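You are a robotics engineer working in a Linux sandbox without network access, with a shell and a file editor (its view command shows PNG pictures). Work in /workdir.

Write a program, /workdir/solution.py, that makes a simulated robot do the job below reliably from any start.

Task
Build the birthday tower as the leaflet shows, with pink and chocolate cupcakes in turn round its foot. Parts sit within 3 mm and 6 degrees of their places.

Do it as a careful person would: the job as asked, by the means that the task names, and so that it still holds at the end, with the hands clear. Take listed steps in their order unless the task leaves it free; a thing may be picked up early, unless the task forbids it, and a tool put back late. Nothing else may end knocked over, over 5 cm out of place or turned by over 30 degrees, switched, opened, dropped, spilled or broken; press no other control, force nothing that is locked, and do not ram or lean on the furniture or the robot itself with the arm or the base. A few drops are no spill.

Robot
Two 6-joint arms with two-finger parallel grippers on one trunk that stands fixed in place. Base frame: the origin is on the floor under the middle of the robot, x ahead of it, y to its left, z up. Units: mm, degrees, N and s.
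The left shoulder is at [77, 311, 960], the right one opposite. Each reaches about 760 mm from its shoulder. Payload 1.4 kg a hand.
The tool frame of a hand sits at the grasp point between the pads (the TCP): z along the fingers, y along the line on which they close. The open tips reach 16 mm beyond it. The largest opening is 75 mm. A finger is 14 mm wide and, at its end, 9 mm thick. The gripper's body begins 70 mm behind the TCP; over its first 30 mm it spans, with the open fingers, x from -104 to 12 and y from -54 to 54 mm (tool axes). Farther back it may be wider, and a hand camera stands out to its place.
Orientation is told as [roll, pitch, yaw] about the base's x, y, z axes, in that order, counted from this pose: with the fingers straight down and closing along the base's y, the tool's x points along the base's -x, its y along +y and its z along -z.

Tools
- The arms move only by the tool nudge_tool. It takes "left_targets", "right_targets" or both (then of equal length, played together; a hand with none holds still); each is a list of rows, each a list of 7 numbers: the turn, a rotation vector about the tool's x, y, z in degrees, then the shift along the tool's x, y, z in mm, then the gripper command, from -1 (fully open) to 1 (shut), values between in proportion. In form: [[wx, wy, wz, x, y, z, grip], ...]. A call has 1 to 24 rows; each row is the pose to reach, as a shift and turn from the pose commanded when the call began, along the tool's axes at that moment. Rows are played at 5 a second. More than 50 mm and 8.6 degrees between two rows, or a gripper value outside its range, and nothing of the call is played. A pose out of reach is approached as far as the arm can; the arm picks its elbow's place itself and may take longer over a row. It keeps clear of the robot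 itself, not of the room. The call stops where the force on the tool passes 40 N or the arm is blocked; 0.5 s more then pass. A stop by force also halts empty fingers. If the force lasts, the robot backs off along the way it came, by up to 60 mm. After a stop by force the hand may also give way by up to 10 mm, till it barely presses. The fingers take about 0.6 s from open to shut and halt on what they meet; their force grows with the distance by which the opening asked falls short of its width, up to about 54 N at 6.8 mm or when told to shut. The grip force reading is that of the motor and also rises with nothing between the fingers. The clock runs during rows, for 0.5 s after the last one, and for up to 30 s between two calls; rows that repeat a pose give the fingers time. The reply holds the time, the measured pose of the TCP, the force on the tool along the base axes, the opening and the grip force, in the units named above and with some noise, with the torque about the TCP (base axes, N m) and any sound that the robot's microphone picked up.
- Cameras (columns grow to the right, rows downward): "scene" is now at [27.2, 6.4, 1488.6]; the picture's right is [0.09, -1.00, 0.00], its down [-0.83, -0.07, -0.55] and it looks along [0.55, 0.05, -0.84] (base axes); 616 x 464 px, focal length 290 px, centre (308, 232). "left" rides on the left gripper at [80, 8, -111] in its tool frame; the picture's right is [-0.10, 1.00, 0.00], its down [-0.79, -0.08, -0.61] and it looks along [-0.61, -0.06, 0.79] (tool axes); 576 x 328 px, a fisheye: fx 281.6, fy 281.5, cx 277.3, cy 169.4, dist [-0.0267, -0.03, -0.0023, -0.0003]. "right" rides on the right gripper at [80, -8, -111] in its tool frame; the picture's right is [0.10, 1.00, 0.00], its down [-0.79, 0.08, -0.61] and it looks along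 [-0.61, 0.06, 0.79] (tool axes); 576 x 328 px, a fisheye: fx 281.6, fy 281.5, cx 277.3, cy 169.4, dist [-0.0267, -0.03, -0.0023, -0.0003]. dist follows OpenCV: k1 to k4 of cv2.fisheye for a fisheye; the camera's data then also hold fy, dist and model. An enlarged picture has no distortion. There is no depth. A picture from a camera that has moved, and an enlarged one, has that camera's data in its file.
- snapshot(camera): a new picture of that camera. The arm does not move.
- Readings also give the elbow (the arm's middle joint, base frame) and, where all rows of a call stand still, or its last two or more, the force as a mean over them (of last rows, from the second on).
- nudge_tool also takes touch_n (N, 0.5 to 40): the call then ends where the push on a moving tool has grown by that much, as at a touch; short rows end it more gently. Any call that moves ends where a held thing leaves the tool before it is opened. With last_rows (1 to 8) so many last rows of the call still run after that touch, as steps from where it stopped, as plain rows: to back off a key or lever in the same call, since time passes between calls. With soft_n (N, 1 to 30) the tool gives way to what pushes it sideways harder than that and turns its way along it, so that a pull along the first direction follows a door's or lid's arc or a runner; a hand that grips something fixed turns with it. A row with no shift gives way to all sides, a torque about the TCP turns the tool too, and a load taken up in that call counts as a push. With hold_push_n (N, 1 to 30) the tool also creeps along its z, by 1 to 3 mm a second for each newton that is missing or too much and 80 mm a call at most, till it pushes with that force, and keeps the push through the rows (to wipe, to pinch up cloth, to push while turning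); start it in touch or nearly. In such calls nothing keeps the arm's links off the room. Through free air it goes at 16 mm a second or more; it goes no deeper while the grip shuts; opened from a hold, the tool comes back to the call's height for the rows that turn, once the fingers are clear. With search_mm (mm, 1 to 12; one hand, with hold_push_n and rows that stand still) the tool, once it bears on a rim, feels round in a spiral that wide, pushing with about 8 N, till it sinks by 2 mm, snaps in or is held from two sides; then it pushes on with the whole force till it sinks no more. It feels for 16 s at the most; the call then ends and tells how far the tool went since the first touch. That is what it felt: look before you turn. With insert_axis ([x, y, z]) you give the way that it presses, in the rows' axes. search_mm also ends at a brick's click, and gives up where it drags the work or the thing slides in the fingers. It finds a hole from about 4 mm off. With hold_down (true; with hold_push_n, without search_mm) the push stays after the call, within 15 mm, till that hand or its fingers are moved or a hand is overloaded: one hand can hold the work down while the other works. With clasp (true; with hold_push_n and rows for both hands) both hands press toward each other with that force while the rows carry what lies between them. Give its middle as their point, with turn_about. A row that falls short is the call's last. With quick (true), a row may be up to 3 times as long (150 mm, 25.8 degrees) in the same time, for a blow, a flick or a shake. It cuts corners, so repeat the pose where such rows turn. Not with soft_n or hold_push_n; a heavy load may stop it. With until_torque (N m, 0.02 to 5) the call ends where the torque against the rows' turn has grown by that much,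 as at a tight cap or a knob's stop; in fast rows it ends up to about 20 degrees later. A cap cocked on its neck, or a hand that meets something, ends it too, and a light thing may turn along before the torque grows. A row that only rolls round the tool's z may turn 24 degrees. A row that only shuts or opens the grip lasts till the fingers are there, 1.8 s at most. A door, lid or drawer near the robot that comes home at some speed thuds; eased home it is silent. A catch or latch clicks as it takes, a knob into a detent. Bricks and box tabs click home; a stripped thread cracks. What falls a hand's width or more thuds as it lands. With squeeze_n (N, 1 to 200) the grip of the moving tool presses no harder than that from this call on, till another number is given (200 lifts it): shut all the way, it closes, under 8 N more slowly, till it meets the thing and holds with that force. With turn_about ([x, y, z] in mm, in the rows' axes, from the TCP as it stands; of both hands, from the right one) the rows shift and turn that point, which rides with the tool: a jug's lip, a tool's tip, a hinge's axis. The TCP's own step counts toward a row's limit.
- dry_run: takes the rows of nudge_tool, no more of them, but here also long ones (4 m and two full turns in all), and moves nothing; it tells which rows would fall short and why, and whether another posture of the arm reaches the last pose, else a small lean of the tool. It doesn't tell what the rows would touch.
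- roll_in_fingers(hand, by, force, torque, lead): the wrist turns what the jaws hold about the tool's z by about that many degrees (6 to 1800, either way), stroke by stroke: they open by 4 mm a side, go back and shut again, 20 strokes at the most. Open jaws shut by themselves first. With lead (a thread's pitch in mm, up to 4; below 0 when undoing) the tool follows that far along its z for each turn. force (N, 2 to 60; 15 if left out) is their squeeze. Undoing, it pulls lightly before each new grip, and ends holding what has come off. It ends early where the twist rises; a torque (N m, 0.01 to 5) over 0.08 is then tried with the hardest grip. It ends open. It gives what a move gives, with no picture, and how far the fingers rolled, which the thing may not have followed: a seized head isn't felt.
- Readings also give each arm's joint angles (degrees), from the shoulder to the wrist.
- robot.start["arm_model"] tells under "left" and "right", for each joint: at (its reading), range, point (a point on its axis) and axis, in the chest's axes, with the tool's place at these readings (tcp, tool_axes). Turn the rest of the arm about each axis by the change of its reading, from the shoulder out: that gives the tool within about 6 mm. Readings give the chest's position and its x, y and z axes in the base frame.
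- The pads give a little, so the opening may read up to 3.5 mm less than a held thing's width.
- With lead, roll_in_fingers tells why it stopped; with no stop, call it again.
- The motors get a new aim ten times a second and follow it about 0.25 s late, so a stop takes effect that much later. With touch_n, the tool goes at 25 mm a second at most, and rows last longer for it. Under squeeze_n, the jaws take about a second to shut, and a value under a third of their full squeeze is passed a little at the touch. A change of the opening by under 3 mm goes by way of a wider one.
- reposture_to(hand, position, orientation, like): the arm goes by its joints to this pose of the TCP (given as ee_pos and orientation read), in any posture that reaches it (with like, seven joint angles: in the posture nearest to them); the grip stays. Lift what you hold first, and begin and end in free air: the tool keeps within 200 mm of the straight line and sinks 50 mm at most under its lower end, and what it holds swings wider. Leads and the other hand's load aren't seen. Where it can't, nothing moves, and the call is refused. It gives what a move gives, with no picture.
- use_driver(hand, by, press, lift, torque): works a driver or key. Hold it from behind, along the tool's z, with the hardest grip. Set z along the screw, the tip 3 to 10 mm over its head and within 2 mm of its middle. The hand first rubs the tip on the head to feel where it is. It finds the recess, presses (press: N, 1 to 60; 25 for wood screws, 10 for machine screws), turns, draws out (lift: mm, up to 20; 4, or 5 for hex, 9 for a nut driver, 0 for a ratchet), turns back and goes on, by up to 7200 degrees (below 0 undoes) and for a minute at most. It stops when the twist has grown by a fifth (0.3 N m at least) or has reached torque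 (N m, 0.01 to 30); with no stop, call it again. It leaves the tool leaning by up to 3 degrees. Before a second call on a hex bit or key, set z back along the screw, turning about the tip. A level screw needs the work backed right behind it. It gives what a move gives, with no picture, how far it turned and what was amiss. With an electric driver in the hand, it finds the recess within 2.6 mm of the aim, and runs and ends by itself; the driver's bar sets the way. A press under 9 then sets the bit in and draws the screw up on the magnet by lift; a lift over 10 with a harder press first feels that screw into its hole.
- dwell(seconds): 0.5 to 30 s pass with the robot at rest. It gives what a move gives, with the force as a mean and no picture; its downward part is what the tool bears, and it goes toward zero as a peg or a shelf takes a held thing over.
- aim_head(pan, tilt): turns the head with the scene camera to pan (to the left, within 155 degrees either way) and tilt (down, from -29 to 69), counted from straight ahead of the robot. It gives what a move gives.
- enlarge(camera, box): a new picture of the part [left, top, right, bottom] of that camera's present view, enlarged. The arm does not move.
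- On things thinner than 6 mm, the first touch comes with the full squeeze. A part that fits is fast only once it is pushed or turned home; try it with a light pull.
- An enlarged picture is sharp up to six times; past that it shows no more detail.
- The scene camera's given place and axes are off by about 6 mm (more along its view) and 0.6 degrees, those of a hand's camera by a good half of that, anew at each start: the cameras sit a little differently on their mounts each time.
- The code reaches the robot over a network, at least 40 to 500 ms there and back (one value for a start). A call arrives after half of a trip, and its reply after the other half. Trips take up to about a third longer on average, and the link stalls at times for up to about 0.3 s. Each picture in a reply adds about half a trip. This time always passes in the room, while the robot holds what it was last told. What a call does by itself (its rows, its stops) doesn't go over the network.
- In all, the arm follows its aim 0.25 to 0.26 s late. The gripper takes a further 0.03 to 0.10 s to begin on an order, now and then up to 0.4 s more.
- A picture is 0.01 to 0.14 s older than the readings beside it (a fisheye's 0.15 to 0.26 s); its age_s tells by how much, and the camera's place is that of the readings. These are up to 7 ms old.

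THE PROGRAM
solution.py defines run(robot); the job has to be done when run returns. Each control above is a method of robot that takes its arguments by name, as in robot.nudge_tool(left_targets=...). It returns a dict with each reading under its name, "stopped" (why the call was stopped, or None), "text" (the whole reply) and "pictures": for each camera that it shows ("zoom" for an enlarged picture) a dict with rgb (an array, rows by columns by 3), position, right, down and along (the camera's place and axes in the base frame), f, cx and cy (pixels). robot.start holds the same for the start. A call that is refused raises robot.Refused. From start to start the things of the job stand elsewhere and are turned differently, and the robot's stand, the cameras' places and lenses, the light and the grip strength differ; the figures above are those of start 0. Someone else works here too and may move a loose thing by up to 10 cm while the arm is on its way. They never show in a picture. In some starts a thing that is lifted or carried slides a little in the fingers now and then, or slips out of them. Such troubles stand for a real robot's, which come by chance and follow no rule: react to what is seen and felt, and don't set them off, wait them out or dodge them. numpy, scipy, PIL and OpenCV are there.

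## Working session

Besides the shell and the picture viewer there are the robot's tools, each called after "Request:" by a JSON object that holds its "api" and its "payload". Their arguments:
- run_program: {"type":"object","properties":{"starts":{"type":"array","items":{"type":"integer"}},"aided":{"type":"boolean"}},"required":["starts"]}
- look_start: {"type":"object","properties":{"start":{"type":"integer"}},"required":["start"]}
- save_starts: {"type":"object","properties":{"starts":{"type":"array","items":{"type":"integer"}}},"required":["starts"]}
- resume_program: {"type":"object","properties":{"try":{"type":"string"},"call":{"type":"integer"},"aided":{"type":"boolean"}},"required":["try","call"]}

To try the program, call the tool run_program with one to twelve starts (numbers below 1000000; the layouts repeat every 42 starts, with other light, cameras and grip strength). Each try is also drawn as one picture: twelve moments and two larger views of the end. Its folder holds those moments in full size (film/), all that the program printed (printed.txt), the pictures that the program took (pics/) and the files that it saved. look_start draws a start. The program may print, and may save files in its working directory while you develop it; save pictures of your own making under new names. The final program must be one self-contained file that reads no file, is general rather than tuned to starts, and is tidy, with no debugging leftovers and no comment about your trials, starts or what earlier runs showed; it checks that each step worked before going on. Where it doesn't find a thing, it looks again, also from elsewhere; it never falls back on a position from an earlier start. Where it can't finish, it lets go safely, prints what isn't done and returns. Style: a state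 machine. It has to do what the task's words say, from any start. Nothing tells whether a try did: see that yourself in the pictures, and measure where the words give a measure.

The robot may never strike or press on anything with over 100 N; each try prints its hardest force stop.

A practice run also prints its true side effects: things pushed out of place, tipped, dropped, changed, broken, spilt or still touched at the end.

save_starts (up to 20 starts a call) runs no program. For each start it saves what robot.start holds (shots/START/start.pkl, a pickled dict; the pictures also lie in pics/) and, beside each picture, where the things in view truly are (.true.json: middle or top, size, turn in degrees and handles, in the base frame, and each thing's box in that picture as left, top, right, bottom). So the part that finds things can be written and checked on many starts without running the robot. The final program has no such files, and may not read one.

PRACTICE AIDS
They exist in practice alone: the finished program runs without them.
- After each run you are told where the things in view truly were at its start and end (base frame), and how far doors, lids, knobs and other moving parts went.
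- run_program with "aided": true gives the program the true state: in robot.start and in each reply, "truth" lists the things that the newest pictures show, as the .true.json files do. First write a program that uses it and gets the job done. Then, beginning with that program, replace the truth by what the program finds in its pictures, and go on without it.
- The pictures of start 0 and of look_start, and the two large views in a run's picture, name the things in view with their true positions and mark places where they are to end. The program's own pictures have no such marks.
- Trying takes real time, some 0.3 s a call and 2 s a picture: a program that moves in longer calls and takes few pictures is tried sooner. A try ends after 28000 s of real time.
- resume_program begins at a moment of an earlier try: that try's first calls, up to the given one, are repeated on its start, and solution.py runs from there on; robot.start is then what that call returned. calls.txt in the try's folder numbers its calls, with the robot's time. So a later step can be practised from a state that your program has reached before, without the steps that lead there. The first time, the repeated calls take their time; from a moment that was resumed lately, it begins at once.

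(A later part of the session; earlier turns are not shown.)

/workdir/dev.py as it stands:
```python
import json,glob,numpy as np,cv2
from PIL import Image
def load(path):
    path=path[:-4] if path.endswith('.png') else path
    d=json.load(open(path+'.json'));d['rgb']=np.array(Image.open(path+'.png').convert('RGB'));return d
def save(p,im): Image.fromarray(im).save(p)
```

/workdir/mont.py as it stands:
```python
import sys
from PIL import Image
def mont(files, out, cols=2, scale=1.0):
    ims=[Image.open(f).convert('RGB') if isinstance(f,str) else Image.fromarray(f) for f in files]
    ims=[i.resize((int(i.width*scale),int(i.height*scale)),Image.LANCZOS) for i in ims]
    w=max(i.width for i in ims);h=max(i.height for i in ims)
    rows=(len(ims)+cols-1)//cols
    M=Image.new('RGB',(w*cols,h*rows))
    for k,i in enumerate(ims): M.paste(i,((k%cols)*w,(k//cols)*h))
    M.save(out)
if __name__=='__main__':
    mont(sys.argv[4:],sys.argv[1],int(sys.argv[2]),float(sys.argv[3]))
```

```bash
cd /workdir && cat src/x_dev.py src/x_exp1.py devlib.py geo.py
```

```text
import pickle,time
NOTES=open('notes.txt','w')
def note(*a): print(*[np.round(x,2) if isinstance(x,(np.ndarray,float)) else x for x in a],file=NOTES,flush=True)
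np.set_printoptions(precision=2,suppress=True,linewidth=200)
VIEWS=[]
_look=Camera.look
def _look2(self,c,r):
    v=_look(self,c,r)
    VIEWS.append(dict(cam=self.name,pose=(v.pose.p,v.pose.R),cast=self.cast,tag=TAG[0],tool=(self.pose.p,self.pose.R) if self.name!='scene' else None,gap=getattr(self,'gap',0),links=(self.motors-self.play) if self.name!='scene' else None,mount=(self.mount.p,self.mount.R)))
    pickle.dump(VIEWS,open('views.pkl','wb'));v.index=len(VIEWS)-1
    return v
Camera.look=_look2;TAG=['']
def find_stand(cam,guess,reach,turns):
    v=cam.look(guess.p,125);best=None
    for P in sweep(v,stand_model,guess,reach,4,turns,4):
        s=Sighting(v,stand_model,P,[30,30,30,6,6,10],(14,10,6,4,3,2))
        if best is None or s.share>best.share:best=s
        if s.share>0.6:break
    note(cam.name,'stand',best.share,guess.step_to(best.pose));return best
def run(robot):
    G=Gauge();L=Arm(robot,G,'left');R=Arm(robot,G,'right');T=robot.start['truth']
    L.rehome(Pose([220,520,1020],lean(20,0)));R.rehome(Pose([220,-520,1020],lean(-20,0)))
    robot.aim_head(pan=0,tilt=55);S=Camera(robot,G,'scene',robot.snapshot(camera='scene')['pictures']['scene'])
    get=lambda n:[np.array(t['centre'],float) for t in T if n in t['name']]
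    t=[t for t in T if 'stand' in t['name']][0];G.shift_stand(upright(*t['centre'][:2],DECK,t['yaw']),0)
    TAG[0]='stand';S.learn_stand(find_stand(S,G.stand(),20,(0,)))
    for A,sg in ((R,1),(L,-1)):
        c=G.stand().p;h0=bearing(c-A.kinematics.base)
        for k,(dh,pitch,back,z) in enumerate(((0,20,70,900),(50*sg,35,60,860),(-40*sg,30,60,870),(0,5,110,850))):
            P=Pose(c*[1,1,0]-radial(h0+dh)*back+UP*z,lean(h0+dh,pitch))
            if A.kinematics.solve(P.p,P.R)[1]<3:note('skip');continue
            A.move(P,200);TAG[0]='stand'
            s=find_stand(A,G.stand(),48 if k==0 else 16,(-6,-3,0,3,6) if k==0 else (0,))
            if s.share>0.4:A.learn_stand(s)
            if k==0:TAG[0]='fingers';note('fingers',A.learn_fingers(),G.state[G.MOUNTS[A.name]])
        note(G.state,np.sqrt(np.diag(G.spread)))
        def visit(P,pts,r,tag):
            if A.kinematics.solve(P.p,P.R)[1]<3:note('skip',tag);return
            A.move(P);e=[A.pose.step_to(P)[:3]];n=robot.dwell(seconds=0.5)['time'];A.settle(P);note(tag,e[0],A.pose.step_to(P),robot.dwell(seconds=0.5)['time']-n,A.sag)
            TAG[0]=tag;A.look(pts,r)
        A.move(A.pose+UP*60)
        if A is R:
            pil=np.array(get('pillar'));can=np.array(get('candle'));u=pil[0]-can[0];u[2]=0;u/=norm(u);hr=bearing(u)
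            for dh,p,z in ((0,25,900),(40,30,890),(-40,30,890)):
                visit(Pose(pil[1]*[1,1,0]+UP*z,lean(hr+dh,p)),[pil[1]+UP*40,pil[1]-UP*40],25,'pillar')
            for dh,p,z in ((0,25,870),(40,30,865),(-40,30,865)):
                A.move(A.pose+UP*(900-A.pose.p[2]))
                visit(Pose(can[1]*[1,1,0]+UP*z-radial(hr+dh)*15,lean(hr+dh,p)),[can[1]+UP*35,can[1]-UP*25],15,'candle')
            A.move(A.pose+UP*80)
            cake=pil.mean(0)+u*140
            for dh,p,z,b in ((0,25,920,110),(45,35,900,70),(-45,35,900,70),(0,45,900,30),(0,30,940,60)):
                visit(Pose(cake*[1,1,0]+UP*z-radial(hr+dh)*b,lean(hr+dh,p)),cake*[1,1,0]+UP*800,110,'cake')
            A.move(Pose([380,-100,1050],lean(40,45)))
            for g,r in ((75,45),(75,-45),(20,-45),(20,45)):
                P=Pose([400,100,1120],lean(90,90,r));A.grip=1-2*g/75
                q0=A.joints();q1,room=A.kinematics.solve(P.p,P.R);note('room',room)
                A.follow(q0+(q1-q0)*np.linspace(0,1,20)[1:,None]);TAG[0]='hand';S.look(A.pose@[-10,0,-90],140);VIEWS[-1]['tool']=(A.pose.p,A.pose.R)
            A.grip=-1;A.rehome(Pose([220,-520,1020],lean(-20,0)))
        else:
            for n in ('pink','chocolate'):
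                c=min(get(n),key=lambda c:c[0])
                for dh,p,z in ((0,20,860),(50,35,850),(-50,35,850)):
                    visit(Pose(c*[1,1,0]+UP*z,lean(dh,p)),c,45,n)
            A.move(A.pose+UP*80)
            # drag and turn the stand by its nearest ring
            St=G.stand();k=np.argmin((St@RINGS)[:,0]+np.abs((St@RINGS)[:,1]-St.p[1]-40)*0.3);ring=St@RINGS[k];P=Pose(ring+UP*17,lean(bearing(St.p-ring),10))
            P=P+(ring+UP*1.5-P@[0,0,16])
            A.move(P+UP*100);A.set_gap(62);A.move(P+UP*25);TAG[0]='stand';s=find_stand(A,St,8,(0,));P=s.pose@St.inv()@P
            A.settle(P+UP*8);A.move(P,20);A.settle(P);A.set_gap(0,30);note('ring gap',A.gap);A.look(ring,50)
            D=upright(St.p[0]-90,St.p[1],DECK,St.yaw-50)@St.inv();goal=D@P;A.move(goal,50,False);note('drag',A.pose.step_to(goal),A.gap);A.settle(goal,tolerance=3,tries=2);note('drag',A.pose.step_to(goal));A.look(D@ring,50)
            A.set_gap(62);A.move(A.pose+UP*100);s=find_stand(A,D@St,30,(-20,-15,-10,-5,0,5,10,15,20));note(s.pose.p,s.pose.yaw)
            A.rehome(Pose([220,520,1020],lean(20,0)))
import pickle,glob,sys,time,os
for _f in sorted(glob.glob('/workdir/src/[a-k]_*.py')): exec(compile(open(_f).read(),_f,'exec'))
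from dev import *
from mont import mont
np.set_printoptions(precision=2,suppress=True,linewidth=200)
def start(s): return pickle.load(open(f'/workdir/shots/{s}/start.pkl','rb'))
def tool_read(r,side): return Pose(r[side+'_ee_pos'],Rotation.from_euler('xyz',r[side+'_orientation'],degrees=True).as_matrix()@FINGERS_DOWN)
def draw(view,sights,k=1,rgb=None,rad=1.2):
    im=cv2.resize(view.lens['rgb'] if rgb is None else rgb,None,fx=k,fy=k,interpolation=cv2.INTER_CUBIC)
    for s in sights:
        u=view.project(s.pose@s.outline.points)
        for p,m,o in zip(u,s.met,view.shows(u)):
            if o: cv2.circle(im,tuple(int(x) for x in (p*k+(k-1)/2)*16),int(16*rad),(0,255,0) if m else (255,0,0),-1,cv2.LINE_AA,4)
    return im
def crop(im,view,pts,k=1,pad=25):
    u=view.project(np.array(pts))*k;a=np.maximum(u.min(0)-pad,0).astype(int);b=(u.max(0)+pad).astype(int)
    return im[a[1]:b[1],a[0]:b[0]]
def views(run):
    V=pickle.load(open(f'/workdir/runs/{run}/views.pkl','rb'));F=sorted(glob.glob(f'/workdir/runs/{run}/pics/*zoom.png'))
    for v,f in zip(V,F):v['file']=f
    return V
def mkview(d):
    v=View(load(d['file']),Pose(*d['pose']),d['cast'])
    if d['cam']!='scene' and d['tag']!='fingers':
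        for side in (-1,1):v.cover(Pose(*d['tool'])@((FINGER_HULL+[0,d['gap']/2,0])*[1,side,1]))
    return v
from devlib import *
def near(eye,half,n,c=ORIGIN): return bearing(eye-c)+np.linspace(-half,half,n)
def pillar(G):
    def m(eye):
        s='yellow',1,'gold'
        return [flanks(s,eye,ORIGIN,(G['rs'],16),(G['rs'],80),20),flanks(s,eye,ORIGIN,(G['rc'],0.5),(G['rc'],5),3),flanks(s,eye,ORIGIN,(G['rc'],90),(G['rc'],94),3),
          arc(s,ORIGIN,G['rb'],0,near(eye,70,15)),arc(('light',1,'cream'),ORIGIN,G['rt'],G['H'],near(eye,70,12)),arc(('yellow',1,'cream'),ORIGIN,G['rt'],G['H'],near(eye,70,12)+180),arc(('light',-1,'any'),ORIGIN,G['rh'],G['H'],np.arange(0,360,30))]
    return m
def candle(G):
    def m(eye):
        s='blue',1,'blue';E=[]
        for k in range(4):
            a=G['z0']+2*k*G['p'];b=a+G['p']
            E.append(flanks(s,eye,ORIGIN,(G['r'],a+1),(G['r'],b-1),4))
            if k:e=arc(s,ORIGIN,G['r'],a,near(eye,50,5));E.append(e[:3]+(e[3]*0+UP,))
            if k<3:
                e=arc(s,ORIGIN,G['r'],b,near(eye,50,5));E.append(e[:3]+(e[3]*0-UP,))
                E.append(flanks(('yellow',-1,'white'),eye,ORIGIN,(G['r'],b+1),(G['r'],b+G['p']-1),3))
        E.append(flanks(('yellow',-1,'white'),eye,ORIGIN,(G['rh'],G['h1']),(G['rh'],G['hh']-.5),4))
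        E.append(arc(('yellow',-1,'any'),ORIGIN,G['rb'],0,near(eye,60,7)))
        E.append(arc(('light',1,'white'),ORIGIN,G['rh'],G['hh'],near(eye,60,7)))
        return E
    return m
def cup(G,pink):
    def m(eye):
        s=('yellow',-1,'any') if pink else ('light',-1,'any')
        E=[flanks(s,eye,ORIGIN,(G['r0'],1),(G['r1'],G['z1']-1),8),arc(s,ORIGIN,G['rb'],0,near(eye,60,15))]
        if pink:E+=[arc(('yellow',1,'cream'),ORIGIN,G['r2'],G['z2'],near(eye,100,25))]
        else:E+=[arc(s,ORIGIN,G['r2'],G['z2'],np.r_[near(eye,20,6)+88,near(eye,20,6)-88])]
        return E
    return m
def cake(G):
    def m(eye):
        A=np.arange(0,360,4.);t=radial(A)@eye
        E=[arc(('light',0,'white'),ORIGIN,G['R'],G['zn'],A[t>G['R']+10]),arc(('light',0,'white'),ORIGIN,G['R'],G['zf'],A[(t<G['R']-10)&(t>-60)]),
           flanks(('yellow',1,'any'),eye,ORIGIN,(G['r'],16),(G['r'],38),8),arc(('light',-1,'any'),ORIGIN,G['rt'],G['zt'],A[t<0])]
        for c in G['rr']*radial(45+90*np.arange(4)):
            E+=[arc(('rosy',1,'pink'),c,G['ro'],G['zo'],np.arange(0,360,20)),arc(('light',-1,'any'),c,G['rh'],G['zh'],np.arange(0,360,30))]
        return E
    return m

def bundle(vs,mk,G,P,slack,reach=(25,18,12,10,8,6,5,4,3,3,2,2,2),fixed=(),C=np.diag([.8,.8,.8,.12,.12,.12])**2):
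    keys=list(G);n=len(keys);D=[np.zeros(6) for v in vs]
    for w in reach:
        H=np.eye(n+6)*0.3;H[n:,n:]=np.diag(np.array(slack,float)**-2.);b=np.zeros(n+6);S=[]
        for i,v in enumerate(vs):
            s=Sighting(v,mk(G),P.moved(D[i]),C,(w,w),P);S.append(s);o=Outline(v,mk(G),s.pose);f,st=o.trace(w);u=o.pixels;D[i]=P.step_to(s.pose)
            r=((f-u)*o.normals).sum(1);W=st/(1+(r/max(1,w*.5))**2)**2;eye=s.pose.inv()@v.pose.p
            pr=lambda X:((v.project(X)-u)*o.normals).sum(1)/1e-3
            def dg(k):
                X=np.concatenate([e[1] for e in mk({**G,k:G[k]+1e-3})(eye)]);return pr(s.pose@X) if len(X)==len(u) and k not in fixed else 0*r
            JG=np.array([dg(k) for k in keys]).T;JP=np.array([pr(s.pose.moved(d*1e-3)@o.points) for d in np.eye(6)]).T
            r=r+JP@D[i];J=np.c_[JG,JP]
            A=JP.T*W;K=np.diag(W)-A.T@np.linalg.inv(A@JP+np.linalg.inv(C))@A
            H+=J.T@K@J;b+=J.T@K@r
        d=np.linalg.solve(H,b);P=P.moved(d[n:]);D=[x-d[n:] for x in D]
        for k,x in zip(keys,d):G[k]+=x
    print({k:round(float(x),2) for k,x in G.items()},P.p,round(P.yaw,1),round(P.tilt,2),np.array([s.share for s in S]));print('    ',*D);return P,S
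def recal(V,s,g0):
    st=start(s);G=Gauge();G.shift_stand(g0,0);G.spread[30:,30:]=np.eye(3)*0.3**2;kin={k:Kinematics(st['arm_model'][k],np.array(st['chest position'])) for k in('left','right')}
    cam=lambda d,x:Pose(*d['mount'])@Pose().moved(x[G.MOUNTS[d['cam']]])
    tool=lambda d,x:kin[d['cam']].tool(d['links']+x[G.JOINTS[d['cam']]]) if d['cam']!='scene' else Pose()
    def upd(d):
        T=tool(d,G.state);C=T@cam(d,G.state);d['pose']=(C.p,C.R)
        if d['cam']!='scene':d['tool']=(T.p,T.R)
    for d in V[:33]:
        upd(d);v=mkview(d)
        if d['tag']=='stand':
            best=None
            for P in sweep(v,stand_model,G.stand(),48,4,(-6,-3,0,3,6),4):
                s=Sighting(v,stand_model,P,[30,30,30,6,6,10],(20,14,10,8,6,4,3,2));s=Sighting(v,stand_model,s.pose,[30,30,30,6,6,10],(10,6,4,3,2))
                if best is None or s.share>best.share:best=s
                if s.share>0.7:break
            z=v.pose.inv()@best.pose;G.learn(lambda x:G.stand(x).step_to(tool(d,x)@cam(d,x)@z),best.information,G.JOINTS.get(d['cam']))
        if d['tag']=='fingers':
            T=Pose(*d['tool']);m=fingers_model(d['gap']);o=Outline(v,m,T);sh=(grid(9,1)+UP*np.arange(-12,13,3)[:,None,None]).reshape(-1,3)@v.pose.R.T
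            s=Sighting(v,m,T+sh[o.match(T@o.points+sh[:,None],5).argmax()],[5,5,5,.3,.3,.3],(6,4,3),T);z=v.pose.inv()@s.pose
            G.learn(lambda x:T.step_to(T@cam(d,x)@z),s.information)
    for d in V:upd(d)
    print(G.state);return G
if __name__=='__main__':
    V=views('010_start2');recal(V,2,upright(477,53,762,-81));pickle.dump(V,open('tmp/V10.pkl','wb'))
```

```bash
cd /workdir && cat dev.py mont.py t1.py; cat runs/010_start2/notes.txt; ls runs/010_start2 runs/005_start1/pics shots/0 shots/0/pics; cat shots/2/pics/*scene*.true.json | head -60
```

```text
import json,glob,numpy as np,cv2
from PIL import Image
def load(path):
    path=path[:-4] if path.endswith('.png') else path
    d=json.load(open(path+'.json'));d['rgb']=np.array(Image.open(path+'.png').convert('RGB'));return d
def save(p,im): Image.fromarray(im).save(p)
import sys
from PIL import Image
def mont(files, out, cols=2, scale=1.0):
    ims=[Image.open(f).convert('RGB') if isinstance(f,str) else Image.fromarray(f) for f in files]
    ims=[i.resize((int(i.width*scale),int(i.height*scale)),Image.LANCZOS) for i in ims]
    w=max(i.width for i in ims);h=max(i.height for i in ims)
    rows=(len(ims)+cols-1)//cols
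    M=Image.new('RGB',(w*cols,h*rows))
    for k,i in enumerate(ims): M.paste(i,((k%cols)*w,(k//cols)*h))
    M.save(out)
if __name__=='__main__':
    mont(sys.argv[4:],sys.argv[1],int(sys.argv[2]),float(sys.argv[3]))
from devlib import *
ims=[]
for s in (1,2,3,5,7,8,9,10,13,14,16,19):
    d=load(f'runs/005_start{s}/pics/004_scene.png');v=View(d,camera_pose(d),colour_cast(d))
    y,x=np.meshgrid(np.arange(520,-720,-2.5),np.arange(880,200,-2.5))
    im=cv2.remap(d['rgb'],v.project(np.stack([x,y,0*x+745],-1)).astype('f4'),None,2)
    for g in range(-700,501,100):cv2.line(im,(int((520-g)/2.5),0),(int((520-g)/2.5),6),(255,0,0))
    for g in range(200,900,100):cv2.line(im,(0,int((880-g)/2.5)),(6,int((880-g)/2.5)),(255,0,0))
    cv2.putText(im,str(s),(10,20),0,.6,(255,0,0));ims.append(im)
mont(ims,'tmp/a.png',3,1)
scene stand 0.97 [ 4.91 -5.82 -5.72 -0.15 -0.07 -0.07]
right stand 0.34 [ 6.83 24.95  7.6  -0.7  -4.03  0.46]
fingers True [-1.42 -2.37  0.94  0.09 -0.08  0.22]
right stand 0.61 [ 5.29 14.64  2.44  0.01 -4.51  2.21]
right stand 0.9 [-1.26  0.03  2.91 -0.37  0.38  0.15]
right stand 0.77 [-1.46  0.18  0.19  0.07  0.3   0.33]
[  0.     0.     0.     0.     0.     0.     0.     0.     0.     0.     0.     0.    -1.43   0.07   0.63   2.21  -1.53   2.25  -1.93  -2.57   1.1   -0.01   0.17   0.23  -3.54   4.01 -10.63  -0.1
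  -0.05   0.25 471.45  51.66 -81.27] [1.5  1.5  1.5  3.   3.   3.   2.2  2.2  4.   0.3  0.3  0.3  0.53 0.46 0.81 0.37 0.11 0.23 0.51 0.31 0.26 0.09 0.17 0.1  2.57 2.83 1.93 0.12 0.31 0.42 3.39 4.1  0.51]
pillar [-1.68  0.68 -1.44] [-0.05 -0.14  0.16 -0.22 -0.06  0.42] 4.8 [ 0.09 -0.11  0.07 -0.19  0.03  0.1 ]
pillar [3.44 0.35 4.17] [-0.53  0.01 -0.16 -0.06  0.45 -0.1 ] 2.7 [ 0.1  -0.24 -0.14 -0.14  0.05 -0.09]
pillar [-0.59 -1.11 -1.55] [-0.45 -0.29 -0.19  0.24  0.15  0.4 ] 3.6 [ 0.01 -0.11 -0.03 -0.04 -0.01  0.01]
candle [-0.48 -0.01 -0.7 ] [-0.48 -0.01 -0.7  -0.13  0.3   0.15] 1.2 [ 0.02 -0.02 -0.02  0.06 -0.03 -0.05]
candle [0.32 0.38 1.03] [ 0.32  0.38  1.03  0.26 -0.32 -0.14] 1.2 [ 0.01 -0.12  0.01 -0.05 -0.09  0.04]
candle [ 0.12 -0.55  1.06] [-0.37  0.26 -0.07  0.28 -0.23 -0.26] 2.4 [ 0.01 -0.04 -0.01 -0.15 -0.04  0.07]
cake [-2.88 -1.04 -0.62] [ 0.25 -0.01 -0.15  0.22 -0.1  -0.17] 2.5 [-0.03 -0.03 -0.02  0.14 -0.12 -0.07]
cake [ 1.58 -0.06  0.59] [-0.33  0.13 -0.2  -0.17  0.24 -0.14] 2.4 [ 0.02  0.01 -0.13  0.13  0.03  0.01]
cake [ 0.7 -0.3 -0. ] [ 0.7  -0.3  -0.    0.07 -0.2  -0.11] 1.1 [-0.01 -0.01 -0.08  0.    0.05  0.04]
cake [ 0.4  -0.08  1.04] [ 0.4  -0.08  1.04 -0.13 -0.22 -0.02] 1.1 [ 0.01 -0.07 -0.07 -0.05  0.13  0.  ]
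cake [-0.85  0.2   1.31] [-0.22  0.21 -0.06 -0.08 -0.23  0.55] 2.4 [ 0.02 -0.29  0.01 -0.14  0.08 -0.11]
room 30.22
room 35.13
room 35.13
room 30.22
left stand 0.93 [ 8.02 -3.14 -3.07 -0.74  0.53  2.99]
fingers True [ 2.63  0.5  -4.17 -0.09  0.11  0.03]
left stand 0.91 [-1.64 -0.76 -0.82 -0.02  0.38  0.11]
left stand 0.92 [-0.02 -0.03  0.8   0.07  0.08  0.22]
left stand 0.97 [-0.47 -0.3  -0.22 -0.17  0.1  -0.05]
[  0.76  -0.6    0.88  -0.53  -0.1   -2.79   2.83   0.88  -4.17   0.05   0.02   0.02  -1.87  -0.03   0.8    2.15  -1.52   2.14  -2.14  -2.6    1.09  -0.02   0.24   0.25  -2.49   2.46  -9.37  -0.08
   0.13   0.49 473.85  48.18 -81.57] [0.24 0.34 0.53 0.23 0.09 0.21 0.46 0.3  0.26 0.08 0.15 0.1  0.22 0.42 0.73 0.35 0.11 0.21 0.48 0.3  0.26 0.09 0.16 0.1  2.25 2.04 1.05 0.12 0.18 0.21 1.37 2.16 0.24]
pink [-4.05 -1.04 -0.67] [-1.65 -0.47  0.02 -0.48  0.06  0.62] 10.4 [-0.08 -0.23  0.25  0.01 -0.11 -0.03]
pink [ 1.79  0.63 -0.29] [-0.09 -0.19  0.63 -0.06  0.29  0.08] 9.0 [-0.05 -0.14  0.04 -0.23 -0.03 -0.09]
pink [-0.27 -1.28  0.16] [-1.95 -1.03 -0.18  0.01  0.73  0.5 ] 10.2 [ 0.07 -0.23  0.12 -0.07 -0.12 -0.18]
chocolate [1.13 0.21 0.81] [ 0.11  0.17 -0.71  0.16  0.13  0.67] 2.5 [ 0.12 -0.14  0.04 -0.12  0.08  0.09]
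chocolate [-0.68 -0.07  0.45] [-0.68 -0.07  0.45 -0.13 -0.45  0.3 ] 1.1 [ 0.14 -0.32  0.22 -0.19  0.11  0.28]
chocolate [-0.55  0.22  0.76] [-0.55  0.22  0.76  0.21 -0.26 -0.18] 1.1 [ 0.15 -0.51  0.33 -0.2   0.16  0.16]
left stand 0.95 [ 0.09 -1.32  0.9  -0.19 -0.09 -0.16]
ring gap 48.9
drag [-15.6    9.5    0.35   2.71   3.53  -2.25] 48.9
drag [-11.95   7.03   0.03   1.86   2.94  -1.68]
left stand 0.96 [16.71 -3.55 -0.84 -0.1   0.22  3.07]
[400.57  44.63 761.16] -128.5
runs/005_start1/pics:
000_left.json
000_left.png
000_right.json
000_right.png
000_scene.json
000_scene.png
005_scene.json
005_scene.png
006_zoom.json
006_zoom.png
007_zoom.json
007_zoom.png
008_zoom.json
008_zoom.png

runs/010_start2:
calls.txt
film
film.png
notes.txt
pics
printed.txt
solution.py
views.pkl

shots/0:
pics
start.pkl

shots/0/pics:
000_left.json
000_left.png
000_left.true.json
000_right.json
000_right.png
000_right.true.json
000_scene.json
000_scene.png
000_scene.true.json
{"time_s": 0.0, "things": [{"name": "blue tower stand", "centre": [477.0, 53.0, 759.0], "size": [256.0, 256.0, 38.0], "yaw": -81.0, "tilt": 0, "foot_top_z": [740.0, 778.0], "box": [293, 201, 362, 260]}, {"name": "pink cupcake", "centre": [386.0, 426.0, 769.0], "size": [46.0, 46.0, 51.0], "yaw": -89.0, "tilt": 0, "foot_top_z": [744.0, 795.0], "box": [217, 221, 230, 235]}, {"name": "chocolate cupcake", "centre": [359.0, 305.0, 769.0], "size": [46.0, 46.0, 51.0], "yaw": -14.0, "tilt": 0, "foot_top_z": [744.0, 795.0], "box": [245, 234, 256, 248]}, {"name": "pink cupcake", "centre": [453.0, 322.0, 769.0], "size": [46.0, 46.0, 51.0], "yaw": 91.0, "tilt": 0, "foot_top_z": [744.0, 795.0], "box": [250, 212, 260, 226]}, {"name": "chocolate cupcake", "centre": [457.0, 400.0, 769.0], "size": [46.0, 46.0, 51.0], "yaw": 138.0, "tilt": 0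, "foot_top_z": [744.0, 795.0], "box": [231, 208, 243, 221]}, {"name": "pink cupcake", "centre": [532.0, 397.0, 769.0], "size": [46.0, 46.0, 51.0], "yaw": -175.0, "tilt": 0, "foot_top_z": [744.0, 795.0], "box": [240, 193, 251, 206]}, {"name": "chocolate cupcake", "centre": [526.0, 294.0, 769.0], "size": [46.0, 46.0, 51.0], "yaw": -136.0, "tilt": 0, "foot_top_z": [744.0, 795.0]}, {"name": "pink cupcake", "centre": [608.0, 393.0, 769.0], "size": [46.0, 46.0, 51.0], "yaw": -81.0, "tilt": 0, "foot_top_z": [744.0, 795.0], "box": [247, 183, 259, 192]}, {"name": "chocolate cupcake", "centre": [605.0, 315.0, 769.0], "size": [46.0, 46.0, 51.0], "yaw": -34.0, "tilt": 0, "foot_top_z": [744.0, 795.0], "box": [265, 183, 272, 195]}, {"name": "gold pillar", "centre": [404.0, -154.0, 809.0], "size": [20.0, 20.0, 95.0], "yaw": -85.0, "tilt": 0, "foot_top_z": [762.0, 857.0], "box": [379, 241, 394, 260]}, {"name": "striped candle", "centre": [354.0, -158.0, 786.0], "size": [14.0, 14.0, 83.0], "yaw": -85.0, "tilt": 0, "foot_top_z": [745.0, 828.0], "box": [380, 263, 388, 272]}, {"name": "gold pillar", "centre": [408.0, -202.0, 809.0], "size": [20.0, 20.0, 95.0], "yaw": -85.0, "tilt": 0, "foot_top_z": [762.0, 857.0], "box": [393, 243, 409, 262]}, {"name": "striped candle", "centre": [358.0, -206.0, 786.0], "size": [14.0, 14.0, 83.0], "yaw": -85.0, "tilt": 0, "foot_top_z": [745.0, 828.0], "box": [395, 265, 404, 274]}, {"name": "gold pillar", "centre": [412.0, -250.0, 809.0], "size": [20.0, 20.0, 95.0], "yaw": -85.0, "tilt": 0, "foot_top_z": [762.0, 857.0]}, {"name": "striped candle", "centre": [362.0, -254.0, 786.0], "size": [14.0, 14.0, 83.0], "yaw": -85.0, "tilt": 0, "foot_top_z": [745.0, 828.0], "box": [410, 267, 420, 276]}, {"name": "gold pillar", "centre": [416.0, -298.0, 809.0], "size":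 [20.0, 20.0, 95.0], "yaw": -85.0, "tilt": 0, "foot_top_z": [762.0, 857.0], "box": [424, 247, 442, 266]}]}
```

View /workdir/start0/pics/000_scene.png

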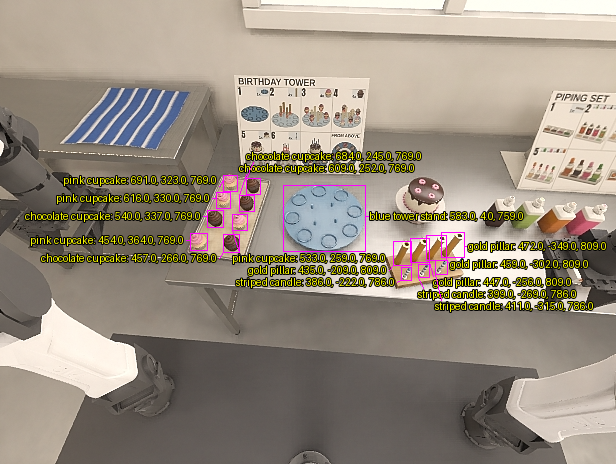

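```bash
cd /workdir && export OMP_NUM_THREADS=1 && sed -i "s#load(f'runs/005_start{s}/pics/004_scene.png')#load(sorted(glob.glob(f'runs/005_start{s}/pics/*_scene.png'))[-1])#" t1.py && python t1.py && echo ok
```

```text
ok
```

View /workdir/tmp/a.png

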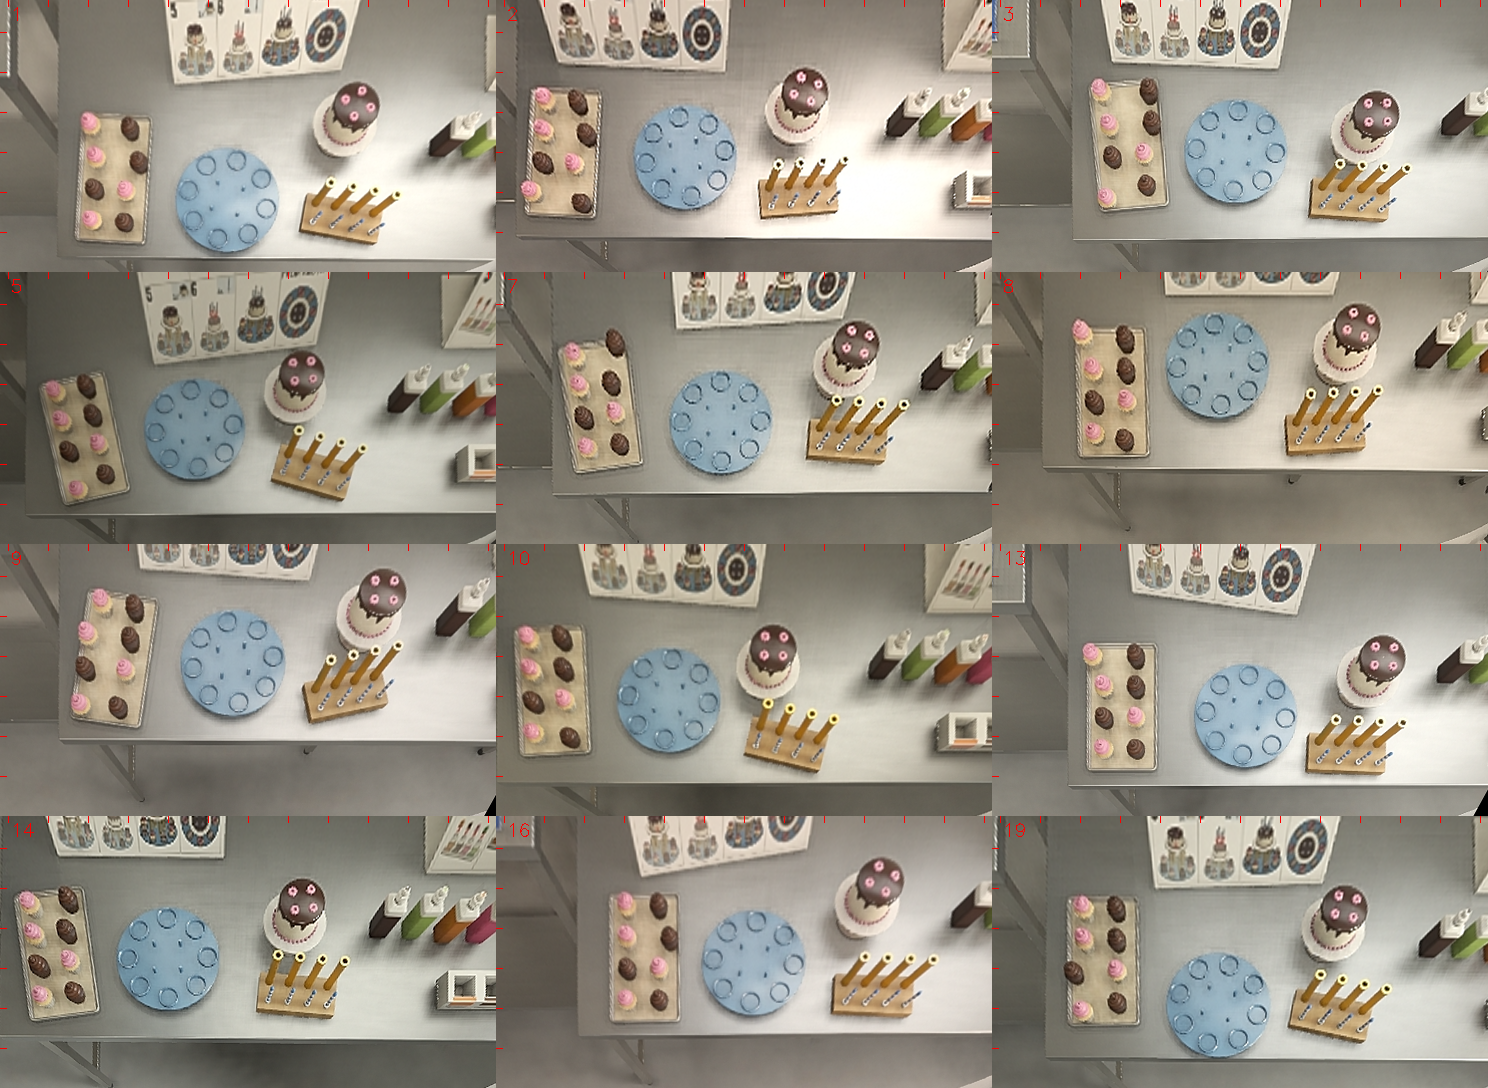

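```bash
cd /workdir && export OMP_NUM_THREADS=1 && cat > t1.py <<'E'
from devlib import *
V=pickle.load(open('tmp/V10.pkl','rb'))
print([(i,v['tag']) for i,v in enumerate(V)])
mont([v['file'] for v in V if v['tag'] in('cake',)]+[[v['file'] for v in V if v['tag'] in('hand',)][2]],'tmp/a.png',3,0.85)
E
python t1.py; cat runs/010_start2/printed.txt | head; ls runs/00*/pics | head -80
```

```text
[(0, 'stand'), (1, 'stand'), (2, 'fingers'), (3, 'stand'), (4, 'stand'), (5, 'stand'), (6, 'pillar'), (7, 'pillar'), (8, 'pillar'), (9, 'candle'), (10, 'candle'), (11, 'candle'), (12, 'cake'), (13, 'cake'), (14, 'cake'), (15, 'cake'), (16, 'cake'), (17, 'hand'), (18, 'hand'), (19, 'hand'), (20, 'hand'), (21, 'stand'), (22, 'fingers'), (23, 'stand'), (24, 'stand'), (25, 'stand'), (26, 'pink'), (27, 'pink'), (28, 'pink'), (29, 'chocolate'), (30, 'chocolate'), (31, 'chocolate'), (32, 'stand'), (33, 'stand'), (34, 'stand'), (35, 'stand')]
runs/001_start0/pics:
000_left.json
000_left.png
000_right.json
000_right.png
000_scene.json
000_scene.png
001_zoom.json
001_zoom.png
002_zoom.json
002_zoom.png
003_zoom.json
003_zoom.png
004_zoom.json
004_zoom.png
005_zoom.json
005_zoom.png
006_zoom.json
006_zoom.png
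007_zoom.json
007_zoom.png
008_zoom.json
008_zoom.png
009_zoom.json
009_zoom.png

runs/003_start0/pics:
000_left.json
000_left.png
000_right.json
000_right.png
000_scene.json
000_scene.png
033_right.json
033_right.png
034_zoom.json
034_zoom.png

runs/004_start0/pics:
000_left.json
000_left.png
000_right.json
000_right.png
000_scene.json
000_scene.png
001_zoom.json
001_zoom.png
002_zoom.json
002_zoom.png
003_zoom.json
003_zoom.png
005_left.json
005_left.png
006_zoom.json
006_zoom.png
008_left.json
008_left.png
009_zoom.json
009_zoom.png
013_left.json
013_left.png
015_left.json
015_left.png
016_zoom.json
016_zoom.png
018_left.json
018_left.png
019_zoom.json
019_zoom.png
020_zoom.json
020_zoom.png
021_scene.json
021_scene.png
022_zoom.json
022_zoom.png
027_right.json
027_right.png
028_zoom.json
028_zoom.png
030_right.json
```

View /workdir/tmp/a.png

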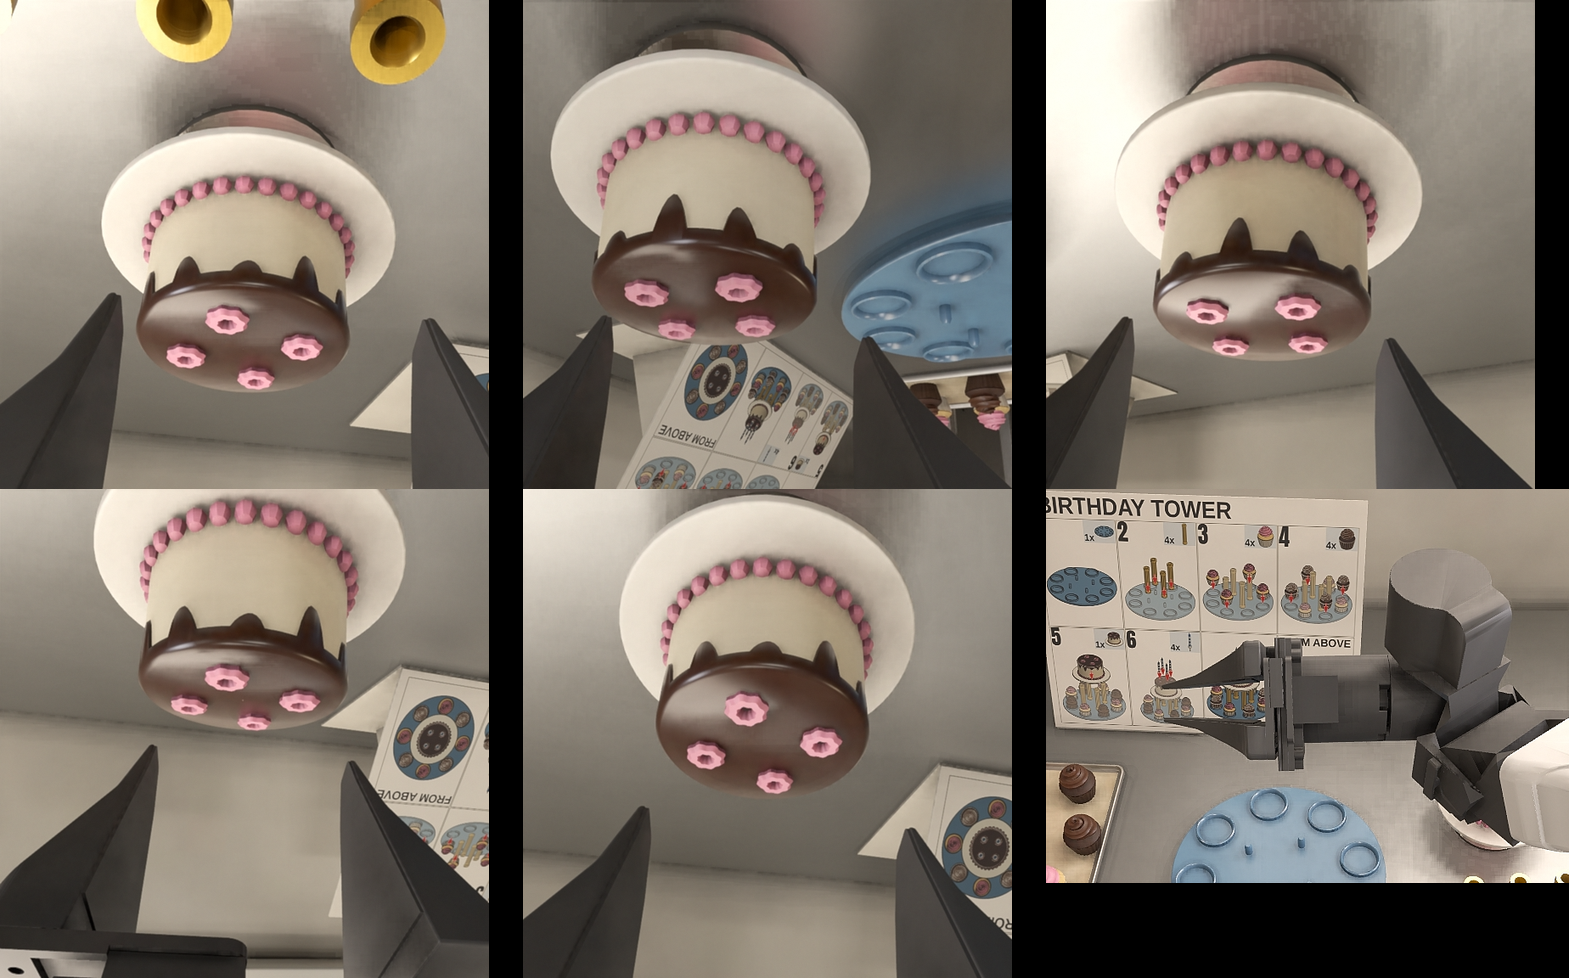

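```bash
cd /workdir && export OMP_NUM_THREADS=1 && python mont.py tmp/b.png 3 0.8 runs/001_start0/pics/00[1-9]_zoom.png && echo ok
```

```text
ok
```

View /workdir/tmp/b.png

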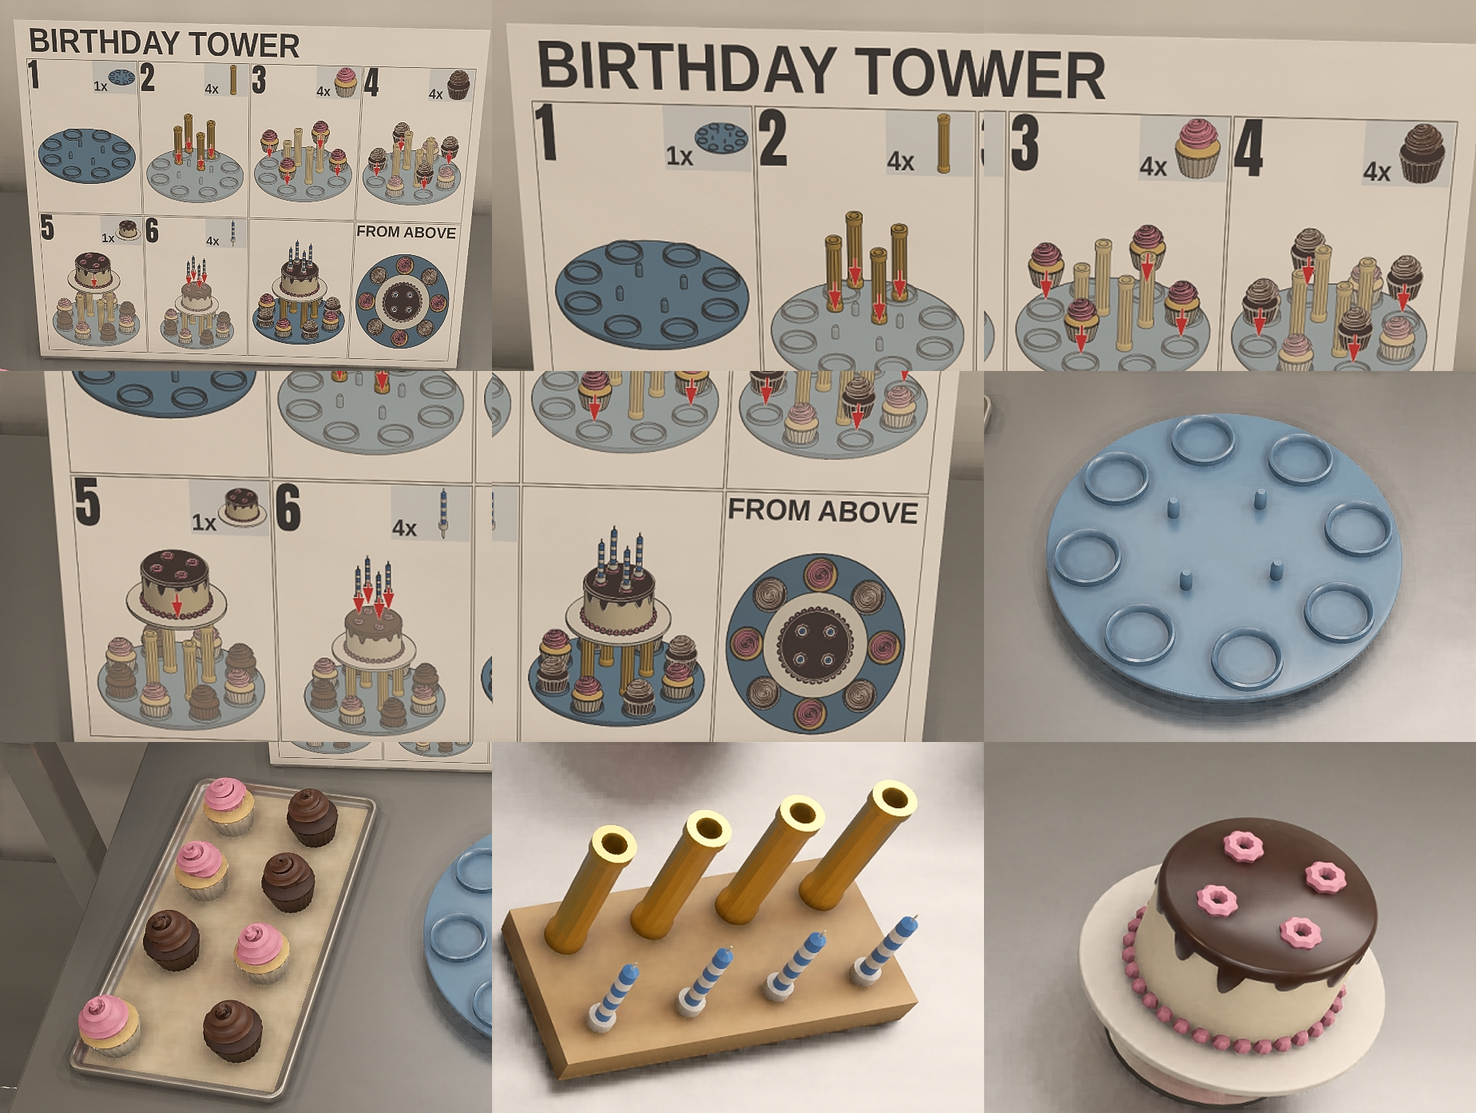

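```bash
cd /workdir && export OMP_NUM_THREADS=1 && python mont.py tmp/c.png 4 0.68 runs/004_start0/pics/*_zoom.png && ls runs/004_start0/pics/*_zoom.png
```

```text
runs/004_start0/pics/001_zoom.png
runs/004_start0/pics/002_zoom.png
runs/004_start0/pics/003_zoom.png
runs/004_start0/pics/006_zoom.png
runs/004_start0/pics/009_zoom.png
runs/004_start0/pics/016_zoom.png
runs/004_start0/pics/019_zoom.png
runs/004_start0/pics/020_zoom.png
runs/004_start0/pics/022_zoom.png
runs/004_start0/pics/028_zoom.png
runs/004_start0/pics/031_zoom.png
```

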